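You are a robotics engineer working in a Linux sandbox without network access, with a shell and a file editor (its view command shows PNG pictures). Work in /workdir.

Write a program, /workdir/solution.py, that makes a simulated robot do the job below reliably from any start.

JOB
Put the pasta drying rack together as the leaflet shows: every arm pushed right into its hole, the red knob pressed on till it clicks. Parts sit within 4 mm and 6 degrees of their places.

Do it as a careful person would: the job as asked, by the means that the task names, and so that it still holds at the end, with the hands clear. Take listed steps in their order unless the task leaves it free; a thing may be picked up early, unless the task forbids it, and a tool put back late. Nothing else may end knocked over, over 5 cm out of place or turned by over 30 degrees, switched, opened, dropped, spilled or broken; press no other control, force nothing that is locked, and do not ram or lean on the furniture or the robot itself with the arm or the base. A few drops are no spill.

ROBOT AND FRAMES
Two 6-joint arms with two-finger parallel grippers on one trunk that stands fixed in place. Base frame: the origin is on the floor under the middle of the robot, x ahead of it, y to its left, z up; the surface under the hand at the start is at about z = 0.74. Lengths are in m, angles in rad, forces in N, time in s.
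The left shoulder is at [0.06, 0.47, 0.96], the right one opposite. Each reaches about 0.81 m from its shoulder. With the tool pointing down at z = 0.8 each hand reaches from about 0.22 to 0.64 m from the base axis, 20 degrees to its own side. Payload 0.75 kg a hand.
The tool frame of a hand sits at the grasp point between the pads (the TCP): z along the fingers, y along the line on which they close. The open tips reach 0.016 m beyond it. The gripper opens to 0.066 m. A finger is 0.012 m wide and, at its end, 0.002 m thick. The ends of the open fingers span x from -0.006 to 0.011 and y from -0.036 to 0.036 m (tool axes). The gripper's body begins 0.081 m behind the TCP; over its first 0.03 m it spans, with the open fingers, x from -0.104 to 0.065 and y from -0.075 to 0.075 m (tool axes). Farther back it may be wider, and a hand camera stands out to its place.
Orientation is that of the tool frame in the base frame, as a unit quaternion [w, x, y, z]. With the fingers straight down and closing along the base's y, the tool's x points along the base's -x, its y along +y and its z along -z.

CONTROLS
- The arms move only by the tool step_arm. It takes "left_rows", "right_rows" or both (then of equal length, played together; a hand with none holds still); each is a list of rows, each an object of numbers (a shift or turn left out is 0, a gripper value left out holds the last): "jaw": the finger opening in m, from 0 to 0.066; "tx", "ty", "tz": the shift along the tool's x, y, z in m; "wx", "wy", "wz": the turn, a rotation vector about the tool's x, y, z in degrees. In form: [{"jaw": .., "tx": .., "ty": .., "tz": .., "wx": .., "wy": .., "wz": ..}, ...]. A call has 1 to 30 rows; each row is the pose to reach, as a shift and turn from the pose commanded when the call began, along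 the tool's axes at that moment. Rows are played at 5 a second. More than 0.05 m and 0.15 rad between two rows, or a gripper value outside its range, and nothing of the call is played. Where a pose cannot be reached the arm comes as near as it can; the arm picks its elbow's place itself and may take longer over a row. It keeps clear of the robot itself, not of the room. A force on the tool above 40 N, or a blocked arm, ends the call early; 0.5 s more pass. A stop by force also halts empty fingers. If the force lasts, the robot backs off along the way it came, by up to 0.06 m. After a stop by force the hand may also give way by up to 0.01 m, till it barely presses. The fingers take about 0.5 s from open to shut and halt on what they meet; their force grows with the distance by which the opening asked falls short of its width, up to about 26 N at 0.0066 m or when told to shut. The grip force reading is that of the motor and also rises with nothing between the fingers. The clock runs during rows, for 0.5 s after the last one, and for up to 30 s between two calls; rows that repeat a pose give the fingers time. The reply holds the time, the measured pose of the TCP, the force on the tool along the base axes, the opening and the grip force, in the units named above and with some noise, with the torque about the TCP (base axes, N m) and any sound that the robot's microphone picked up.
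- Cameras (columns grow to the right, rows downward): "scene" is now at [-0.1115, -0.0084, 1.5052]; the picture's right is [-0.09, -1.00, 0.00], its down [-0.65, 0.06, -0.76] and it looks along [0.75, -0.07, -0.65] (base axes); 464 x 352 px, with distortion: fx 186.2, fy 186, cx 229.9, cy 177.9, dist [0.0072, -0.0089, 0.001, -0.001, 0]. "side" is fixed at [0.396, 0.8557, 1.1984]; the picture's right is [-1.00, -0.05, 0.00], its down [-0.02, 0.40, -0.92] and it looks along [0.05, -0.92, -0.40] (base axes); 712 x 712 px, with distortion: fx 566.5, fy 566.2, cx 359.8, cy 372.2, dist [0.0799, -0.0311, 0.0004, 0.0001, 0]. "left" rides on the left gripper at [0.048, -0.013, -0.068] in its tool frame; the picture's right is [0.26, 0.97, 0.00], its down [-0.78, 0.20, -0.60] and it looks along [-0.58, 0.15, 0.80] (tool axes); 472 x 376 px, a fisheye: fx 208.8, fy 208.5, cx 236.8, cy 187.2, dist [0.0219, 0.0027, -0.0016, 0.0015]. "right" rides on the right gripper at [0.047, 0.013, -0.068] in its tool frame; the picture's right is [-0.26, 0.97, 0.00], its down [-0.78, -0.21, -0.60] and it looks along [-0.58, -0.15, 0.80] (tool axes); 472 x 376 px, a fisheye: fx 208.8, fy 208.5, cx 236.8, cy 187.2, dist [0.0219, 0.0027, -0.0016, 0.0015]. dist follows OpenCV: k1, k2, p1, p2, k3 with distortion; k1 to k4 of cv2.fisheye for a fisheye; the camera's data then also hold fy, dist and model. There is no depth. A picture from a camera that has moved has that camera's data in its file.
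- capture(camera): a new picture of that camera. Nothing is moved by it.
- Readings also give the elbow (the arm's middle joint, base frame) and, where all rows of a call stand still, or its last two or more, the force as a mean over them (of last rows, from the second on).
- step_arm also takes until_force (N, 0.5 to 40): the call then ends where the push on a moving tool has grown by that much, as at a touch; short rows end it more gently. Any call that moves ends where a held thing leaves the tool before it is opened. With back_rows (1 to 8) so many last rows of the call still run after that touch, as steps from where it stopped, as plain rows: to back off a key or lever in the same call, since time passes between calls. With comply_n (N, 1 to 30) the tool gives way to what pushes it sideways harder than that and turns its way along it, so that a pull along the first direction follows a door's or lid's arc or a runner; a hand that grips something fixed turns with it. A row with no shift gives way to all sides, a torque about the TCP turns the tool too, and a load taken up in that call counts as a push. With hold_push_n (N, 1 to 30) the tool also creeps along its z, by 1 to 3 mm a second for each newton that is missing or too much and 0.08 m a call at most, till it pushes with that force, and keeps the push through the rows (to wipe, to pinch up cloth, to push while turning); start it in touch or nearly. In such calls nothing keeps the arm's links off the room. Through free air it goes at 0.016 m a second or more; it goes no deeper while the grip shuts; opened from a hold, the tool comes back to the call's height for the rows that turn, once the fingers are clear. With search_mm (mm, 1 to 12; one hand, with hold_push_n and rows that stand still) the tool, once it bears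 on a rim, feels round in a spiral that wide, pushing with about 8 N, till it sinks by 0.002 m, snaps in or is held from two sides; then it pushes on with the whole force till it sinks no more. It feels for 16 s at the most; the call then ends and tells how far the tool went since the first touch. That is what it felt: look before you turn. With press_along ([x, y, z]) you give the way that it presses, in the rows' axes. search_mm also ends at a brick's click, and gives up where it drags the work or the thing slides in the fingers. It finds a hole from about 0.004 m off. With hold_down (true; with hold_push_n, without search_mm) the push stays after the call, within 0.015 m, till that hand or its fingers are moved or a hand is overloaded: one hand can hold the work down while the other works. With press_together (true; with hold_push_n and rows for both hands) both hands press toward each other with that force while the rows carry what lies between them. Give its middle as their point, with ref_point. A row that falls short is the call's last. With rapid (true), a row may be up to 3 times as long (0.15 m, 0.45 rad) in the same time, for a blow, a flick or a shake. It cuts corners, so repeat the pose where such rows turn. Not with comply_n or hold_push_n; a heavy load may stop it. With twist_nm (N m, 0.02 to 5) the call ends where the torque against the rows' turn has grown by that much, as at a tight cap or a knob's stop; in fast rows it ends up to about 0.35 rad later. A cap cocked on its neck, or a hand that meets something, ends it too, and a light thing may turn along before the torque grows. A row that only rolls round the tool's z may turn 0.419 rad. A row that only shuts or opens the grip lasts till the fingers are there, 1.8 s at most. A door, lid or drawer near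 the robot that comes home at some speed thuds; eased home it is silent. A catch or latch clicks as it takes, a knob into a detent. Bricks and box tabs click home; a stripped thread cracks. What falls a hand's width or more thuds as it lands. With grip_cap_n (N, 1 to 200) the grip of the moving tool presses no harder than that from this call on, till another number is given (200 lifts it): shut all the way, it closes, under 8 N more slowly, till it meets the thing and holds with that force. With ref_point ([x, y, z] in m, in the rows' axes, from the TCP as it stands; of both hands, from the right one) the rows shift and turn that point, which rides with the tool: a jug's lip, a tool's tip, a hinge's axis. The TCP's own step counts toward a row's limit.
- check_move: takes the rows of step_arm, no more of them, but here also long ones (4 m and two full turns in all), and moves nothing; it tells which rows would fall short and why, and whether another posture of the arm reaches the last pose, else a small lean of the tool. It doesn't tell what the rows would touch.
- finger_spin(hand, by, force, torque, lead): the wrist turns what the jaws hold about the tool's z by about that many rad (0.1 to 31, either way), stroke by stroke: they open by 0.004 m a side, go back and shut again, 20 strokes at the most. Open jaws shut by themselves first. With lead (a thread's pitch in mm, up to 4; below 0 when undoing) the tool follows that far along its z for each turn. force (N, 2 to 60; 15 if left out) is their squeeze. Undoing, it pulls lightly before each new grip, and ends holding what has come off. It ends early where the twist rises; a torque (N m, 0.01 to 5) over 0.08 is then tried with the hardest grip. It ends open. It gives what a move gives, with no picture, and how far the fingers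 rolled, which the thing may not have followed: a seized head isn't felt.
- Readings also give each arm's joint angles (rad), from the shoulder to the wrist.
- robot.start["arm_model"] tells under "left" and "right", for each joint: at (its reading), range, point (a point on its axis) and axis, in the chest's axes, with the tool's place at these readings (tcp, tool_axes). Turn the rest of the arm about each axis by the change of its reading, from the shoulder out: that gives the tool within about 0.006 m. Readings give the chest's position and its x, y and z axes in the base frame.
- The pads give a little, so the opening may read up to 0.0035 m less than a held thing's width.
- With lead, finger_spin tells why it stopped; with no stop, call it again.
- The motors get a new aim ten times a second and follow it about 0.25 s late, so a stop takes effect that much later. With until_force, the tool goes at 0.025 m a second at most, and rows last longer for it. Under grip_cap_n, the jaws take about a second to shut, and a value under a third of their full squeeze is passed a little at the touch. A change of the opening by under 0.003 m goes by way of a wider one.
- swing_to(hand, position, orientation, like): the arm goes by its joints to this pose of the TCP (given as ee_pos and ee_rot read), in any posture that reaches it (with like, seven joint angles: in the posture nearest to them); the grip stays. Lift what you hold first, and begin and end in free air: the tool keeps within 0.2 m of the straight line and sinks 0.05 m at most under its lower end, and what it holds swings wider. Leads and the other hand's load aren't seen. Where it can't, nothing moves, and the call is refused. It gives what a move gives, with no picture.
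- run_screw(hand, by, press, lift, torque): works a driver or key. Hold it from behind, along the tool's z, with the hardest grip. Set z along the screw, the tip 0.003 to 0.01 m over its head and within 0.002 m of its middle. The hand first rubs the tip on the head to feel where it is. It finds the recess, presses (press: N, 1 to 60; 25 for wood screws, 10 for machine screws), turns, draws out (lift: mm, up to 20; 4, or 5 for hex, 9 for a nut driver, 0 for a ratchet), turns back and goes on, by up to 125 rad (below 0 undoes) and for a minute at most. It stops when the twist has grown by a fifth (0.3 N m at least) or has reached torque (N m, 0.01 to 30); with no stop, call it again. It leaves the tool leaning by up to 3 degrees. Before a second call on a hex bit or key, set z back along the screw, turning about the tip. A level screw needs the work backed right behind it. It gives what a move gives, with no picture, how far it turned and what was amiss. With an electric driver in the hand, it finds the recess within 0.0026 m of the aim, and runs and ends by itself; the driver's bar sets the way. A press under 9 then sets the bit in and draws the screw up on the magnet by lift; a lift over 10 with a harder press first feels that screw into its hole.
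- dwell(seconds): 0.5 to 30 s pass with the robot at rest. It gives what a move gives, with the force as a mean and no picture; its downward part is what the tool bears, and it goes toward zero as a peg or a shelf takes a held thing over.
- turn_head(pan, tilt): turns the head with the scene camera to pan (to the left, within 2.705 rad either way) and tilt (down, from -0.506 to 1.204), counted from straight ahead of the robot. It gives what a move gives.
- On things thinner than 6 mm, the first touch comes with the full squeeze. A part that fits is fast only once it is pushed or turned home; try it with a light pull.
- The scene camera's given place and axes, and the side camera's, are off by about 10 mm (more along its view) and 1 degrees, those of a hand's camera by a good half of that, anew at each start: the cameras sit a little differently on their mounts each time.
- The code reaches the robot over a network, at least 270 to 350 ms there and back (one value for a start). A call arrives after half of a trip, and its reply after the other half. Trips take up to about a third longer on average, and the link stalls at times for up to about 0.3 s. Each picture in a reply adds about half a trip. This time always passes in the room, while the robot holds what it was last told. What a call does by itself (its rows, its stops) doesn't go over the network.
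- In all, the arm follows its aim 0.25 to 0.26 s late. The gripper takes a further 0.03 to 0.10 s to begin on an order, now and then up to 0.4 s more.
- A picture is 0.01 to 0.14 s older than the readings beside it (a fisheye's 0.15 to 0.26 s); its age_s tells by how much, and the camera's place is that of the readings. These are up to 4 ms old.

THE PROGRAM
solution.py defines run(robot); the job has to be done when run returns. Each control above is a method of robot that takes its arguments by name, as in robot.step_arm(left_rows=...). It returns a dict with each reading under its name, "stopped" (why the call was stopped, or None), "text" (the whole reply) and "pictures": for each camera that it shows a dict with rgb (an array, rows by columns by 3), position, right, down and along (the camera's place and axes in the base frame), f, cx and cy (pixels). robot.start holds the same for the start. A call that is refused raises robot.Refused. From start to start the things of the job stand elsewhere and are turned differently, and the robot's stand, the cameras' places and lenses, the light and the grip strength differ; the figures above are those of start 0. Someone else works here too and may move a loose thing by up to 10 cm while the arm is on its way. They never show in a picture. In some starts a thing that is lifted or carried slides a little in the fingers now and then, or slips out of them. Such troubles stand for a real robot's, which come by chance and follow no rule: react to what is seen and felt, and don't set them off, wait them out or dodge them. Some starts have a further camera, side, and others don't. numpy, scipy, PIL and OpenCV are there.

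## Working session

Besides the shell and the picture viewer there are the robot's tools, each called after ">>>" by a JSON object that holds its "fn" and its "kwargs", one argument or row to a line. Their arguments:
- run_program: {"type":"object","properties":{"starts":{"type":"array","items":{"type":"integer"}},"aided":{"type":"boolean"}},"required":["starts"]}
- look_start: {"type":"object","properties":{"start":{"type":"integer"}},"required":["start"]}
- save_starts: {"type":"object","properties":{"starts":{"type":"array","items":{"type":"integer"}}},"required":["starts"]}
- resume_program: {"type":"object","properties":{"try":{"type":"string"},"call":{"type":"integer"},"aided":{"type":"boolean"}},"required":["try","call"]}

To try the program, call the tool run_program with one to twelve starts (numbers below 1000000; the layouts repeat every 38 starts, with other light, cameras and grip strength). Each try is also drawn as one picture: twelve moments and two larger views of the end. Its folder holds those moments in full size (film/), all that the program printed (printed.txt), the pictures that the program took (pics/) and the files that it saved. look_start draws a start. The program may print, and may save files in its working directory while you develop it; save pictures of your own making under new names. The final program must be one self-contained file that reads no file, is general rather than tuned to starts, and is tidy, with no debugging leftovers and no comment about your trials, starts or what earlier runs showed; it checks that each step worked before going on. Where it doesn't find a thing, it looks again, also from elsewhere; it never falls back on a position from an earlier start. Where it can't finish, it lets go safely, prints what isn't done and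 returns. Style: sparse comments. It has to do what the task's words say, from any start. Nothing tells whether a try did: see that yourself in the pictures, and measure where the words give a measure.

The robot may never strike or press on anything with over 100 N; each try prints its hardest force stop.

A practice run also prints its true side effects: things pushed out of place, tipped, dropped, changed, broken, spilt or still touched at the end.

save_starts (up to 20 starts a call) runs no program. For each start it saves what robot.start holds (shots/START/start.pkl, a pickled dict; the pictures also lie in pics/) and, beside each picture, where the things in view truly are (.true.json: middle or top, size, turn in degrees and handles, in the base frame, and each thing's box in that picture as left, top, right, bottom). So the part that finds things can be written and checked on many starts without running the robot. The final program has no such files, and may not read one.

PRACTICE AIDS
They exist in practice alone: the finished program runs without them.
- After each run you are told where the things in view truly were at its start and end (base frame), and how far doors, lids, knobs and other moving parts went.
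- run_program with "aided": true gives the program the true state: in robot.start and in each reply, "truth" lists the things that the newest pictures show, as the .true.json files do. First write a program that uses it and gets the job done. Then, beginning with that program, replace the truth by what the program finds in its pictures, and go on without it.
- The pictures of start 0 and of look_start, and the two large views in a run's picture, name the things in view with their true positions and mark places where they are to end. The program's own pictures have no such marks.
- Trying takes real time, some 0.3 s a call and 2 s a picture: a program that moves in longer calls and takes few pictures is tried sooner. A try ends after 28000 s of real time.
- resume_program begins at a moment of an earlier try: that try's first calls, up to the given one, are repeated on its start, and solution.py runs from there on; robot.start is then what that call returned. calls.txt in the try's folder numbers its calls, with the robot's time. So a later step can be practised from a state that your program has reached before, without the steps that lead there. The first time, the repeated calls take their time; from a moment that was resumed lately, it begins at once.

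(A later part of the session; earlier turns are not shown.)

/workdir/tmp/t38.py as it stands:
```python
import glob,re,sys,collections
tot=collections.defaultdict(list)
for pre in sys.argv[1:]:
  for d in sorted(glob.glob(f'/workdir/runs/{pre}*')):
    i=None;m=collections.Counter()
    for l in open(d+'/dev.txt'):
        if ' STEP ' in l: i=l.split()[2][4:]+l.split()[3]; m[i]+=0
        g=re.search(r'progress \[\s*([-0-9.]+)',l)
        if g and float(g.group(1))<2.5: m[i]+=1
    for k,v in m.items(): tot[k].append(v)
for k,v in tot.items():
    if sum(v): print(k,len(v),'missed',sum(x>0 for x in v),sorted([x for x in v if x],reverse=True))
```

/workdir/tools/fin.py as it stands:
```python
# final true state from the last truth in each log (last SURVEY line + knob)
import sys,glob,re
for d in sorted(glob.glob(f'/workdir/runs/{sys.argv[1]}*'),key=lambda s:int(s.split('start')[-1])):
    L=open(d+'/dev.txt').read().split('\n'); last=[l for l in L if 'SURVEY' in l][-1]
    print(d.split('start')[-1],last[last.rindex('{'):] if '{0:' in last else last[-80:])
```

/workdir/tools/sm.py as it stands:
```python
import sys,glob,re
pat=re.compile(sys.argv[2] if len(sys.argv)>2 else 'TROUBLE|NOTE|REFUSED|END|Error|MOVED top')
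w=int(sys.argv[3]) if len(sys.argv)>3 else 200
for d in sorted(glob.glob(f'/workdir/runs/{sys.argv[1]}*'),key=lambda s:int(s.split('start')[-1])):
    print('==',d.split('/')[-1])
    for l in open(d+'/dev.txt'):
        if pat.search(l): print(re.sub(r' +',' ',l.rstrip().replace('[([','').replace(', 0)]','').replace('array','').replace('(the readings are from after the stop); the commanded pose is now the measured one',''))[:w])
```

>>> {"fn": "run_program", "kwargs": {
  "starts": [276,277,278,279,280,281,282,283,284,285,286,287],
  "aided": true
}}

```text
start 276: the program ran to its end; ended at 1105 s after 753 calls; force stops 0; side effects: none; picture: runs/058_start276/film.png
truly, at the start (base frame, m): rack foot middle [0.38, -0.052, 0.753], turned 130.0 degrees; rack post middle [0.602, 0.087, 0.862], turned -59.0 degrees; drying arm middle [0.285, 0.266, 0.77], turned -93.0 degrees; drying arm middle [0.279, -0.284, 0.77], turned -101.0 degrees; drying arm middle [0.333, 0.263, 0.77], turned -93.0 degrees; drying arm middle [0.326, -0.294, 0.77], turned -101.0 degrees; drying arm middle [0.381, 0.26, 0.77], turned -93.0 degrees; drying arm middle [0.373, -0.303, 0.77], turned -101.0 degrees; drying arm middle [0.429, 0.258, 0.77], turned -93.0 degrees; drying arm middle [0.42, -0.312, 0.77], turned -101.0 degrees; top knob middle [0.517, -0.327, 0.773], turned -56.0 degrees; drying board middle [0.411, 0.259, 0.756], turned -93.0 degrees; drying board middle [0.401, -0.308, 0.754], turned -101.0 degrees
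truly, at the end (base frame, m): rack foot middle [0.455, 0.004, 0.753], turned 149.0 degrees; rack post middle [0.455, 0.004, 0.867], turned -120.0 degrees; drying arm middle [0.473, -0.06, 0.898], turned -75.0 degrees; drying arm middle [0.422, -0.054, 0.848], turned 60.0 degrees; drying arm middle [0.391, -0.014, 0.93], turned -165.0 degrees; drying arm middle [0.398, 0.039, 0.881], turned -32.0 degrees; drying arm middle [0.519, 0.021, 0.865], turned 15.0 degrees; drying arm middle [0.489, 0.061, 0.914], turned -121.0 degrees; drying arm middle [0.44, 0.069, 0.964], turned 103.0 degrees; drying arm middle [0.512, -0.03, 0.947], turned 150.0 degrees; top knob middle [0.455, 0.004, 1.0], turned -117.0 degrees; drying board middle [0.4, -0.308, 0.754], turned -101.0 degrees; drying board middle [0.409, 0.259, 0.756], turned -93.0 degrees
The rack is put together.

start 277: the program ran to its end; ended at 1038 s after 709 calls; force stops 0; side effects: none; picture: runs/058_start277/film.png
truly, at the start (base frame, m): rack foot middle [0.468, 0.079, 0.753], turned -148.0 degrees; rack post middle [0.631, 0.348, 0.874], turned -92.0 degrees; drying arm middle [0.355, 0.325, 0.77], turned -94.0 degrees; drying arm middle [0.335, -0.287, 0.77], turned -68.0 degrees; drying arm middle [0.402, 0.321, 0.77], turned -94.0 degrees; drying arm middle [0.38, -0.269, 0.77], turned -68.0 degrees; drying arm middle [0.45, 0.318, 0.77], turned -94.0 degrees; drying arm middle [0.424, -0.251, 0.77], turned -68.0 degrees; drying arm middle [0.498, 0.314, 0.77], turned -94.0 degrees; drying arm middle [0.468, -0.232, 0.77], turned -68.0 degrees; top knob middle [0.571, -0.167, 0.773], turned 67.0 degrees; drying board middle [0.48, 0.315, 0.756], turned -94.0 degrees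; drying board middle [0.45, -0.24, 0.754], turned -68.0 degrees
truly, at the end (base frame, m): rack foot middle [0.435, 0.018, 0.753], turned -124.0 degrees; rack post middle [0.436, 0.018, 0.867], turned -124.0 degrees; drying arm middle [0.501, 0.029, 0.865], turned 9.0 degrees; drying arm middle [0.397, -0.036, 0.848], turned -126.0 degrees; drying arm middle [0.447, -0.047, 0.898], turned -80.0 degrees; drying arm middle [0.38, 0.055, 0.881], turned 146.0 degrees; drying arm middle [0.425, 0.083, 0.964], turned 100.0 degrees; drying arm middle [0.491, -0.018, 0.947], turned 147.0 degrees; drying arm middle [0.37, 0.007, 0.931], turned -171.0 degrees; drying arm middle [0.472, 0.073, 0.914], turned -124.0 degrees; top knob middle [0.436, 0.018, 1.0], turned 123.0 degrees; drying board middle [0.48, 0.315, 0.756], turned -94.0 degrees; drying board middle [0.45, -0.24, 0.754], turned -68.0 degrees
The rack is put together.

start 278: the program ran to its end; ended at 1204 s after 821 calls; force stops 0; side effects: none; picture: runs/058_start278/film.png
truly, at the start (base frame, m): rack foot middle [0.521, -0.049, 0.753], turned -148.0 degrees; rack post middle [0.321, 0.152, 0.862], turned -175.0 degrees; drying arm middle [0.299, 0.28, 0.77], turned -90.0 degrees; drying arm middle [0.301, -0.32, 0.77], turned -90.0 degrees; drying arm middle [0.347, 0.28, 0.77], turned -90.0 degrees; drying arm middle [0.349, -0.32, 0.77], turned -90.0 degrees; drying arm middle [0.395, 0.28, 0.77], turned -90.0 degrees; drying arm middle [0.397, -0.32, 0.77], turned -90.0 degrees; drying arm middle [0.443, 0.28, 0.77], turned -90.0 degrees; drying arm middle [0.445, -0.32, 0.77], turned -90.0 degrees; top knob middle [0.51, -0.308, 0.773], turned -61.0 degrees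; drying board middle [0.425, 0.28, 0.756], turned -90.0 degrees; drying board middle [0.425, -0.32, 0.754], turned -90.0 degrees
truly, at the end (base frame, m): rack foot middle [0.446, 0.003, 0.753], turned 104.0 degrees; rack post middle [0.446, 0.003, 0.867], turned 14.0 degrees; drying arm middle [0.382, -0.014, 0.914], turned -165.0 degrees; drying arm middle [0.388, 0.036, 0.865], turned -29.0 degrees; drying arm middle [0.43, 0.067, 0.947], turned 104.0 degrees; drying arm middle [0.479, 0.061, 0.898], turned -120.0 degrees; drying arm middle [0.511, 0.018, 0.848], turned 13.0 degrees; drying arm middle [0.504, -0.029, 0.931], turned 151.0 degrees; drying arm middle [0.461, -0.061, 0.881], turned -77.0 degrees; drying arm middle [0.413, -0.054, 0.964], turned 60.0 degrees; top knob middle [0.446, 0.003, 1.0], turned 56.0 degrees; drying board middle [0.425, -0.32, 0.754], turned -90.0 degrees; drying board middle [0.424, 0.28, 0.756], turned -90.0 degrees
The rack is put together.

start 279: the program ran to its end; ended at 990 s after 703 calls; force stops 0; side effects: none; picture: runs/058_start279/film.png
truly, at the start (base frame, m): rack foot middle [0.393, -0.024, 0.753], turned -31.0 degrees; rack post middle [0.665, 0.286, 0.862], turned 45.0 degrees; drying arm middle [0.325, 0.347, 0.77], turned -99.0 degrees; drying arm middle [0.333, -0.249, 0.77], turned -93.0 degrees; drying arm middle [0.372, 0.339, 0.77], turned -99.0 degrees; drying arm middle [0.381, -0.252, 0.77], turned -93.0 degrees; drying arm middle [0.42, 0.331, 0.77], turned -99.0 degrees; drying arm middle [0.429, -0.255, 0.77], turned -93.0 degrees; drying arm middle [0.467, 0.323, 0.77], turned -99.0 degrees; drying arm middle [0.477, -0.257, 0.77], turned -93.0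 degrees; top knob middle [0.579, -0.31, 0.773], turned 151.0 degrees; drying board middle [0.449, 0.326, 0.756], turned -99.0 degrees; drying board middle [0.457, -0.256, 0.754], turned -93.0 degrees
truly, at the end (base frame, m): rack foot middle [0.468, -0.002, 0.753], turned -75.0 degrees; rack post middle [0.468, -0.002, 0.867], turned 15.0 degrees; drying arm middle [0.532, 0.014, 0.848], turned 14.0 degrees; drying arm middle [0.411, 0.032, 0.865], turned -31.0 degrees; drying arm middle [0.483, -0.066, 0.881], turned -77.0 degrees; drying arm middle [0.501, 0.055, 0.898], turned -120.0 degrees; drying arm middle [0.404, -0.018, 0.914], turned -167.0 degrees; drying arm middle [0.525, -0.036, 0.931], turned 149.0 degrees; drying arm middle [0.453, 0.062, 0.947], turned 103.0 degrees; drying arm middle [0.435, -0.06, 0.964], turned -120.0 degrees; top knob middle [0.468, -0.002, 1.0], turned -121.0 degrees; drying board middle [0.448, 0.326, 0.756], turned -99.0 degrees; drying board middle [0.458, -0.256, 0.754], turned -93.0 degrees
The rack is put together.

start 280: the program ran to its end; ended at 1083 s after 733 calls; force stops 0; side effects: none; picture: runs/058_start280/film.png
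truly, at the start (base frame, m): rack foot middle [0.485, 0.095, 0.753], turned -169.0 degrees; rack post middle [0.626, 0.096, 0.862], turned -144.0 degrees; drying arm middle [0.364, 0.319, 0.77], turned -89.0 degrees; drying arm middle [0.369, -0.206, 0.77], turned -114.0 degrees; drying arm middle [0.412, 0.321, 0.77], turned -89.0 degrees; drying arm middle [0.412, -0.226, 0.77], turned -114.0 degrees; drying arm middle [0.46, 0.322, 0.77], turned -89.0 degrees; drying arm middle [0.456, -0.245, 0.77], turned -114.0 degrees; drying arm middle [0.508, 0.323, 0.77], turned -89.0 degrees; drying arm middle [0.5, -0.265, 0.77], turned -114.0 degrees; top knob middle [0.576, -0.239, 0.773], turned -103.0 degrees; drying board middle [0.49, 0.323, 0.756], turned -89.0 degrees; drying board middle [0.482, -0.257, 0.754], turned -114.0 degrees
truly, at the end (base frame, m): rack foot middle [0.47, -0.01, 0.753], turned -120.0 degrees; rack post middle [0.47, -0.01, 0.867], turned -120.0 degrees; drying arm middle [0.487, -0.074, 0.898], turned -76.0 degrees; drying arm middle [0.412, 0.023, 0.881], turned -29.0 degrees; drying arm middle [0.406, -0.025, 0.931], turned -167.0 degrees; drying arm middle [0.505, 0.047, 0.914], turned -122.0 degrees; drying arm middle [0.534, 0.007, 0.865], turned 15.0 degrees; drying arm middle [0.528, -0.043, 0.947], turned -30.0 degrees; drying arm middle [0.455, 0.055, 0.964], turned 103.0 degrees; drying arm middle [0.439, -0.068, 0.848], turned -119.0 degrees; top knob middle [0.47, -0.01, 1.0], turned -134.0 degrees; drying board middle [0.488, 0.323, 0.756], turned -88.0 degrees
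The rack is put together.

start 281: the program ran to its end; ended at 1006 s after 706 calls; force stops 0; side effects: none; picture: runs/058_start281/film.png
truly, at the start (base frame, m): rack foot middle [0.479, 0.022, 0.753], turned 157.0 degrees; rack post middle [0.612, 0.259, 0.862], turned 71.0 degrees; drying arm middle [0.282, 0.263, 0.77], turned -89.0 degrees; drying arm middle [0.283, -0.27, 0.77], turned -103.0 degrees; drying arm middle [0.33, 0.264, 0.77], turned -89.0 degrees; drying arm middle [0.33, -0.28, 0.77], turned -103.0 degrees; drying arm middle [0.378, 0.265, 0.77], turned -89.0 degrees; drying arm middle [0.377, -0.291, 0.77], turned -103.0 degrees; drying arm middle [0.426, 0.266, 0.77], turned -89.0 degrees; drying arm middle [0.424, -0.302, 0.77], turned -103.0 degrees; top knob middle [0.521, -0.386, 0.773], turned 158.0 degrees; drying board middle [0.408, 0.265, 0.756], turned -89.0 degrees; drying board middle [0.404, -0.297, 0.754], turned -103.0 degrees
truly, at the end (base frame, m): rack foot middle [0.459, -0.005, 0.753], turned 105.0 degrees; rack post middle [0.459, -0.005, 0.867], turned 15.0 degrees; drying arm middle [0.475, -0.07, 0.881], turned -77.0 degrees; drying arm middle [0.401, 0.026, 0.865], turned -29.0 degrees; drying arm middle [0.395, -0.021, 0.914], turned -167.0 degrees; drying arm middle [0.516, -0.039, 0.931], turned 150.0 degrees; drying arm middle [0.523, 0.01, 0.848], turned 14.0 degrees; drying arm middle [0.428, -0.064, 0.964], turned 62.0 degrees; drying arm middle [0.443, 0.059, 0.947], turned 104.0 degrees; drying arm middle [0.492, 0.052, 0.898], turned -120.0 degrees; top knob middle [0.459, -0.005, 1.0], turned -68.0 degrees; drying board middle [0.404, -0.297, 0.754], turned -103.0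 degrees; drying board middle [0.408, 0.265, 0.756], turned -89.0 degrees
The rack is put together.

start 282: the program ran to its end; ended at 1098 s after 733 calls; force stops 0; side effects: none; picture: runs/058_start282/film.png
truly, at the start (base frame, m): rack foot middle [0.571, 0.067, 0.753], turned -16.0 degrees; rack post middle [0.365, 0.076, 0.862], turned -67.0 degrees; drying arm middle [0.352, 0.333, 0.77], turned -97.0 degrees; drying arm middle [0.337, -0.251, 0.77], turned -92.0 degrees; drying arm middle [0.4, 0.327, 0.77], turned -97.0 degrees; drying arm middle [0.385, -0.252, 0.77], turned -92.0 degrees; drying arm middle [0.447, 0.32, 0.77], turned -97.0 degrees; drying arm middle [0.433, -0.254, 0.77], turned -92.0 degrees; drying arm middle [0.495, 0.314, 0.77], turned -97.0 degrees; drying arm middle [0.481, -0.255, 0.77], turned -92.0 degrees; top knob middle [0.657, -0.296, 0.761], turned 121.0 degrees; drying board middle [0.461, -0.254, 0.754], turned -92.0 degrees; drying board middle [0.477, 0.317, 0.756], turned -97.0 degrees
truly, at the end (base frame, m): rack foot middle [0.455, 0.003, 0.753], turned -29.0 degrees; rack post middle [0.455, 0.003, 0.867], turned -119.0 degrees; drying arm middle [0.472, -0.062, 0.898], turned -76.0 degrees; drying arm middle [0.423, -0.056, 0.848], turned 61.0 degrees; drying arm middle [0.39, -0.014, 0.93], turned -166.0 degrees; drying arm middle [0.397, 0.035, 0.881], turned -29.0 degrees; drying arm middle [0.439, 0.067, 0.964], turned 104.0 degrees; drying arm middle [0.487, 0.061, 0.914], turned -119.0 degrees; drying arm middle [0.519, 0.019, 0.865], turned -165.0 degrees; drying arm middle [0.513, -0.03, 0.947], turned -30.0 degrees; top knob middle [0.455, 0.003, 1.0], turned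 180.0 degrees; drying board middle [0.474, 0.318, 0.756], turned -97.0 degrees; drying board middle [0.461, -0.254, 0.754], turned -92.0 degrees
The rack is put together.

start 283: the program ran to its end; ended at 1130 s after 762 calls; force stops 0; side effects: none; picture: runs/058_start283/film.png
truly, at the start (base frame, m): rack foot middle [0.488, 0.038, 0.753], turned 69.0 degrees; rack post middle [0.328, 0.193, 0.862], turned -165.0 degrees; drying arm middle [0.28, 0.336, 0.77], turned -82.0 degrees; drying arm middle [0.301, -0.208, 0.77], turned -92.0 degrees; drying arm middle [0.327, 0.343, 0.77], turned -82.0 degrees; drying arm middle [0.349, -0.209, 0.77], turned -92.0 degrees; drying arm middle [0.375, 0.35, 0.77], turned -82.0 degrees; drying arm middle [0.397, -0.211, 0.77], turned -92.0 degrees; drying arm middle [0.422, 0.357, 0.77], turned -82.0 degrees; drying arm middle [0.445, -0.212, 0.77], turned -92.0 degrees; top knob middle [0.53, -0.225, 0.773], turned -118.0 degrees; drying board middle [0.405, 0.354, 0.756], turned -82.0 degrees; drying board middle [0.425, -0.212, 0.754], turned -92.0 degrees
truly, at the end (base frame, m): rack foot middle [0.461, 0.01, 0.753], turned 61.0 degrees; rack post middle [0.461, 0.01, 0.867], turned -119.0 degrees; drying arm middle [0.397, -0.008, 0.931], turned -165.0 degrees; drying arm middle [0.43, -0.049, 0.848], turned 61.0 degrees; drying arm middle [0.444, 0.074, 0.964], turned 105.0 degrees; drying arm middle [0.404, 0.043, 0.881], turned -31.0 degrees; drying arm middle [0.525, 0.028, 0.865], turned 16.0 degrees; drying arm middle [0.492, 0.068, 0.914], turned 62.0 degrees; drying arm middle [0.478, -0.054, 0.898], turned -75.0 degrees; drying arm middle [0.52, -0.021, 0.947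], turned -27.0 degrees; top knob middle [0.461, 0.01, 1.0], turned -164.0 degrees; drying board middle [0.404, 0.354, 0.756], turned -82.0 degrees
The rack is put together.

start 284: the program ran to its end; ended at 982 s after 682 calls; force stops 0; side effects: none; picture: runs/058_start284/film.png
truly, at the start (base frame, m): rack foot middle [0.407, 0.098, 0.753], turned -53.0 degrees; rack post middle [0.301, 0.302, 0.862], turned 31.0 degrees; drying arm middle [0.349, 0.43, 0.77], turned -90.0 degrees; drying arm middle [0.357, -0.185, 0.77], turned -81.0 degrees; drying arm middle [0.397, 0.43, 0.77], turned -90.0 degrees; drying arm middle [0.404, -0.177, 0.77], turned -81.0 degrees; drying arm middle [0.445, 0.43, 0.77], turned -90.0 degrees; drying arm middle [0.452, -0.17, 0.77], turned -81.0 degrees; drying arm middle [0.493, 0.43, 0.77], turned -90.0 degrees; drying arm middle [0.499, -0.163, 0.77], turned -81.0 degrees; top knob middle [0.614, -0.175, 0.773], turned -35.0 degrees; drying board middle [0.475, 0.43, 0.756], turned -90.0 degrees; drying board middle [0.479, -0.166, 0.754], turned -81.0 degrees
truly, at the end (base frame, m): rack foot middle [0.452, 0.063, 0.753], turned -165.0 degrees; rack post middle [0.452, 0.063, 0.867], turned 15.0 degrees; drying arm middle [0.516, 0.079, 0.848], turned 14.0 degrees; drying arm middle [0.484, 0.121, 0.898], turned 61.0 degrees; drying arm middle [0.435, 0.127, 0.947], turned 104.0 degrees; drying arm middle [0.508, 0.028, 0.931], turned 148.0 degrees; drying arm middle [0.387, 0.047, 0.914], turned -166.0 degrees; drying arm middle [0.418, 0.006, 0.964], turned -120.0 degrees; drying arm middle [0.467, -0.001, 0.881], turned -77.0 degrees; drying arm middle [0.394, 0.097, 0.865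], turned 150.0 degrees; top knob middle [0.452, 0.063, 1.0], turned 39.0 degrees; drying board middle [0.475, 0.43, 0.756], turned -90.0 degrees
The rack is put together.

start 285: the program ran to its end; ended at 1045 s after 724 calls; force stops 0; side effects: none; picture: runs/058_start285/film.png
truly, at the start (base frame, m): rack foot middle [0.369, 0.049, 0.753], turned -135.0 degrees; rack post middle [0.612, 0.345, 0.862], turned -55.0 degrees; drying arm middle [0.292, 0.307, 0.77], turned -90.0 degrees; drying arm middle [0.299, -0.244, 0.77], turned -92.0 degrees; drying arm middle [0.34, 0.307, 0.77], turned -90.0 degrees; drying arm middle [0.347, -0.246, 0.77], turned -92.0 degrees; drying arm middle [0.388, 0.307, 0.77], turned -90.0 degrees; drying arm middle [0.395, -0.247, 0.77], turned -92.0 degrees; drying arm middle [0.436, 0.306, 0.77], turned -90.0 degrees; drying arm middle [0.443, -0.249, 0.77], turned -92.0 degrees; top knob middle [0.6, -0.281, 0.761], turned 13.0 degrees; drying board middle [0.419, 0.307, 0.756], turned -90.0 degrees; drying board middle [0.423, -0.249, 0.754], turned -92.0 degrees
truly, at the end (base frame, m): rack foot middle [0.461, -0.005, 0.753], turned -124.0 degrees; rack post middle [0.461, -0.005, 0.867], turned -123.0 degrees; drying arm middle [0.526, 0.008, 0.865], turned 11.0 degrees; drying arm middle [0.406, 0.032, 0.881], turned -34.0 degrees; drying arm middle [0.472, -0.07, 0.898], turned -80.0 degrees; drying arm middle [0.497, 0.05, 0.914], turned -124.0 degrees; drying arm middle [0.395, -0.017, 0.931], turned -170.0 degrees; drying arm middle [0.426, -0.061, 0.848], turned 58.0 degrees; drying arm middle [0.45, 0.06, 0.964], turned 100.0 degrees; drying arm middle [0.515, -0.042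, 0.947], turned -35.0 degrees; top knob middle [0.461, -0.005, 1.0], turned 99.0 degrees; drying board middle [0.418, 0.307, 0.756], turned -90.0 degrees; drying board middle [0.425, -0.248, 0.754], turned -92.0 degrees
The rack is put together.

start 286: the program ran to its end; ended at 957 s after 698 calls; force stops 0; side effects: none; picture: runs/058_start286/film.png
truly, at the start (base frame, m): rack foot middle [0.411, -0.084, 0.753], turned -13.0 degrees; rack post middle [0.529, 0.305, 0.874], turned -81.0 degrees; drying arm middle [0.349, 0.185, 0.77], turned -76.0 degrees; drying arm middle [0.357, -0.339, 0.77], turned -97.0 degrees; drying arm middle [0.396, 0.196, 0.77], turned -76.0 degrees; drying arm middle [0.405, -0.345, 0.77], turned -97.0 degrees; drying arm middle [0.442, 0.208, 0.77], turned -76.0 degrees; drying arm middle [0.453, -0.351, 0.77], turned -97.0 degrees; drying arm middle [0.489, 0.22, 0.77], turned -76.0 degrees; drying arm middle [0.5, -0.357, 0.77], turned -97.0 degrees; top knob middle [0.631, -0.31, 0.773], turned -115.0 degrees; drying board middle [0.471, 0.215, 0.756], turned -76.0 degrees; drying board middle [0.48, -0.354, 0.754], turned -97.0 degrees
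truly, at the end (base frame, m): rack foot middle [0.468, -0.022, 0.753], turned -30.0 degrees; rack post middle [0.468, -0.022, 0.867], turned -120.0 degrees; drying arm middle [0.483, -0.087, 0.898], turned -77.0 degrees; drying arm middle [0.434, -0.08, 0.848], turned 60.0 degrees; drying arm middle [0.453, 0.042, 0.964], turned 104.0 degrees; drying arm middle [0.411, 0.012, 0.881], turned -31.0 degrees; drying arm middle [0.404, -0.038, 0.931], turned -167.0 degrees; drying arm middle [0.501, 0.036, 0.914], turned -119.0 degrees; drying arm middle [0.532, -0.006, 0.865], turned -166.0 degrees; drying arm middle [0.525, -0.057, 0.947], turned 149.0 degrees; top knob middle [0.468, -0.022, 1.0], turned -130.0 degrees; drying board middle [0.48, -0.354, 0.754], turned -97.0 degrees
The rack is put together.

start 287: the program ran to its end; ended at 1055 s after 727 calls; force stops 0; side effects: none; picture: runs/058_start287/film.png
truly, at the start (base frame, m): rack foot middle [0.49, 0.041, 0.753], turned 132.0 degrees; rack post middle [0.778, 0.252, 0.862], turned 8.0 degrees; drying arm middle [0.441, 0.308, 0.77], turned -85.0 degrees; drying arm middle [0.451, -0.27, 0.77], turned -90.0 degrees; drying arm middle [0.488, 0.312, 0.77], turned -85.0 degrees; drying arm middle [0.499, -0.27, 0.77], turned -90.0 degrees; drying arm middle [0.536, 0.316, 0.77], turned -85.0 degrees; drying arm middle [0.547, -0.27, 0.77], turned -90.0 degrees; drying arm middle [0.584, 0.321, 0.77], turned -85.0 degrees; drying arm middle [0.595, -0.27, 0.77], turned -90.0 degrees; top knob middle [0.739, -0.27, 0.761], turned -88.0 degrees; drying board middle [0.566, 0.319, 0.756], turned -85.0 degrees
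truly, at the end (base frame, m): rack foot middle [0.446, 0.007, 0.753], turned 107.0 degrees; rack post middle [0.446, 0.007, 0.867], turned 18.0 degrees; drying arm middle [0.465, -0.056, 0.881], turned -74.0 degrees; drying arm middle [0.475, 0.067, 0.898], turned -116.0 degrees; drying arm middle [0.382, -0.011, 0.914], turned -164.0 degrees; drying arm middle [0.505, -0.023, 0.931], turned -27.0 degrees; drying arm middle [0.509, 0.026, 0.848], turned -163.0 degrees; drying arm middle [0.387, 0.037, 0.865], turned 154.0 degrees; drying arm middle [0.428, 0.071, 0.947], turned -74.0 degrees; drying arm middle [0.416, -0.052, 0.964], turned -117.0 degrees; top knob middle [0.446, 0.007, 1.0], turned -56.0 degrees
The rack is put together.
```

```bash
cd /workdir && ls runs 2>/dev/null | tail -5; ls; python3 tools/fin.py 058 2>&1 | tail -30
```

```text
058_start283
058_start284
058_start285
058_start286
058_start287
__pycache__
build.sh
exp
pics
runs
shots
solution.py
src
start0
tmp
tools
276 {0: 28.3, 1: 28.8, 2: 28.1, 3: 28.8, 4: 28.6, 5: 28.8, 6: 28.6, 7: 29.0}
277 {0: 29.0, 1: 28.1, 2: 28.7, 3: 28.7, 4: 27.9, 5: 29.1, 6: 28.4, 7: 29.1}
278 {0: 28.3, 1: 28.3, 2: 29.3, 3: 27.8, 4: 28.8, 5: 28.3, 6: 29.3, 7: 28.6}
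279 {0: 29.0, 1: 28.1, 2: 29.3, 3: 29.1, 4: 28.3, 5: 28.6, 6: 28.3, 7: 29.1}
280 {0: 28.8, 1: 28.8, 2: 28.3, 3: 29.0, 4: 28.1, 5: 29.3, 6: 28.3, 7: 28.3}
281 {0: 29.3, 1: 29.2, 2: 28.1, 3: 29.1, 4: 29.0, 5: 28.6, 6: 29.0, 7: 28.4}
282 {0: 28.8, 1: 29.0, 2: 28.8, 3: 28.1, 4: 29.1, 5: 27.8, 6: 28.3, 7: 29.0}
283 {0: 27.9, 1: 28.5, 2: 28.6, 3: 28.8, 4: 29.2, 5: 28.8, 6: 28.4, 7: 28.8}
284 {0: 28.2, 1: 28.6, 2: 28.0, 3: 28.1, 4: 29.5, 5: 27.6, 6: 29.2, 7: 29.6}
285 {0: 29.0, 1: 28.7, 2: 28.7, 3: 29.1, 4: 29.3, 5: 27.9, 6: 29.5, 7: 28.9}
286 {0: 28.6, 1: 29.3, 2: 28.6, 3: 28.3, 4: 29.1, 5: 29.3, 6: 28.1, 7: 29.3}
287 {0: 29.2, 1: 28.4, 2: 28.5, 3: 28.8, 4: 28.5, 5: 28.8, 6: 28.5, 7: 29.2}
```

```bash
cd /workdir && python3 tools/sm.py 058 'TROUBLE|NOTE(?!.*snap)|REFUSED|Error|MOVED top|PUT BACK|wider|STRAYS' 160 2>&1 | tail -80; python3 tmp/t38.py 058 2>&1 | tail -20
```

```text
== 058_start276
 546 NOTE step_arm ['stopped in row 7 (left hand): the held thing left the tool; the commanded pose is now the measured one']
== 058_start277
 502 NOTE step_arm ['stopped in row 2 (left hand): the held thing left the tool; the commanded pose is now the measured one']
== 058_start278
== 058_start279
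== 058_start280
 533 NOTE step_arm ['stopped in row 2 (left hand): the held thing left the tool; the commanded pose is now the measured one']
== 058_start281
== 058_start282
== 058_start283
 417 wider held arm 0.56 0.93 7.2 19.8 [ 9.6 0.4 1.1 0.1 -24.1 0. ] [ 1.3 0.6 19. -1. -1.8 0. ]
 424 TROUBLE Stuck('the arm has swung in the fingers') [('set_dowel', 1889), ('insert_dowel', 1842), ('enter', 1227), ('measure', 1155)]
 435 PUT BACK
== 058_start284
== 058_start285
== 058_start286
== 058_start287
post() 12 missed 2 [1, 1]
dowel(0,) 12 missed 2 [1, 1]
dowel(3,) 12 missed 1 [3]
```

```bash
cd /workdir && for s in 276:546 277:502 280:533; do r=${s%:*}; c=${s#*:}; echo "== $r"; awk -v c=$c '{n=$1+0; if (n>=c-6 && n<=c+10) print}' runs/058_start$r/dev.txt | cut -c1-200; done; cat runs/058_start276/printed.txt | tail -5
```

```text
== 276
 540       creep [0.8 0.7 4. ]
 541       creep [0.6 1.5 8.1]
 542    progress [2.9 5.3] [1.8 1. ] 26N {0: 29.2, 1: 28.1, 2: 28.8, 3: 28.6, 4: 27.9, 5: 2.6} [2]
 544    progress [6.2 6.5] [2.  1.6] 27N {0: 28.5, 1: 29.0, 2: 28.8, 3: 28.4, 4: 29.4, 5: 5.7} [2]
 546 NOTE step_arm ['stopped in row 7 (left hand): the held thing left the tool; the commanded pose is now the measured one']
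 553    see rack 0.75 1 [-0.2 -6.9  2.3 -0.6  1.9  0.7]
 553    see arm 6 0.91 0 [ 0.9 -0.1  6.7 -0.  -0.5  0. ]
 553   gauge 5 28.7 {0: 29.2, 1: 28.2, 2: 29.1, 3: 28.9, 4: 28.8, 5: 29.2}
 553 STEP set_dowel (6,)
== 277
 496    progress [8.7 0. ] [-0.2  0.9] 32N {0: 28.4, 1: 29.0, 2: 27.6, 3: 29.6, 4: 28.6, 5: 8.4} [0]
 499    progress [28.4  4.9] [-0.4  1.2] 3N {0: 28.0, 1: 28.1, 2: 29.2, 3: 29.0, 4: 28.8, 5: 28.5} [2]
 501    progress [30.6  8.6] [-0.5  0.9] 2N {0: 29.0, 1: 28.0, 2: 28.4, 3: 28.9, 4: 28.7, 5: 29.4} [3]
 502 NOTE step_arm ['stopped in row 2 (left hand): the held thing left the tool; the commanded pose is now the measured one']
 510    see rack 0.66 1 [-1.6 -7.9  1.2 -0.2  1.2 -0. ]
 510    see arm 6 0.91 1 [ 1.7  0.1  6.9  0.2 -0.8 -0. ]
 510   gauge 5 28.9 {0: 28.0, 1: 28.3, 2: 28.7, 3: 28.0, 4: 28.9, 5: 29.9}
 510 STEP set_dowel (6,)
== 280
 527       creep [-0.5 -1.1  4.8]
 528       creep [-0.7 -0.5  7.9]
 529    progress [ 7.9 -0. ] [-0.6 -0.1] 28N {0: 28.8, 1: 28.9, 2: 29.3, 3: 28.6, 4: 28.8, 5: 8.7} [0]
 532    progress [28.9  5.4] [-0.9  1.1] 3N {0: 28.0, 1: 28.7, 2: 29.0, 3: 28.3, 4: 28.8, 5: 29.0} [2]
 533 NOTE step_arm ['stopped in row 2 (left hand): the held thing left the tool; the commanded pose is now the measured one']
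 540    see rack 0.62 0 [-0.  -6.9  0.2 -0.4  0.7 -1.1]
 540    see arm 6 0.75 0 [ 0.9  0.4  6.1  0.5 -0.4 -0. ]
 540   gauge 5 28.1 {0: 28.4, 1: 28.6, 2: 28.4, 3: 28.9, 4: 29.2, 5: 28.2}
 540 STEP set_dowel (6,)
The rack is put together.
```

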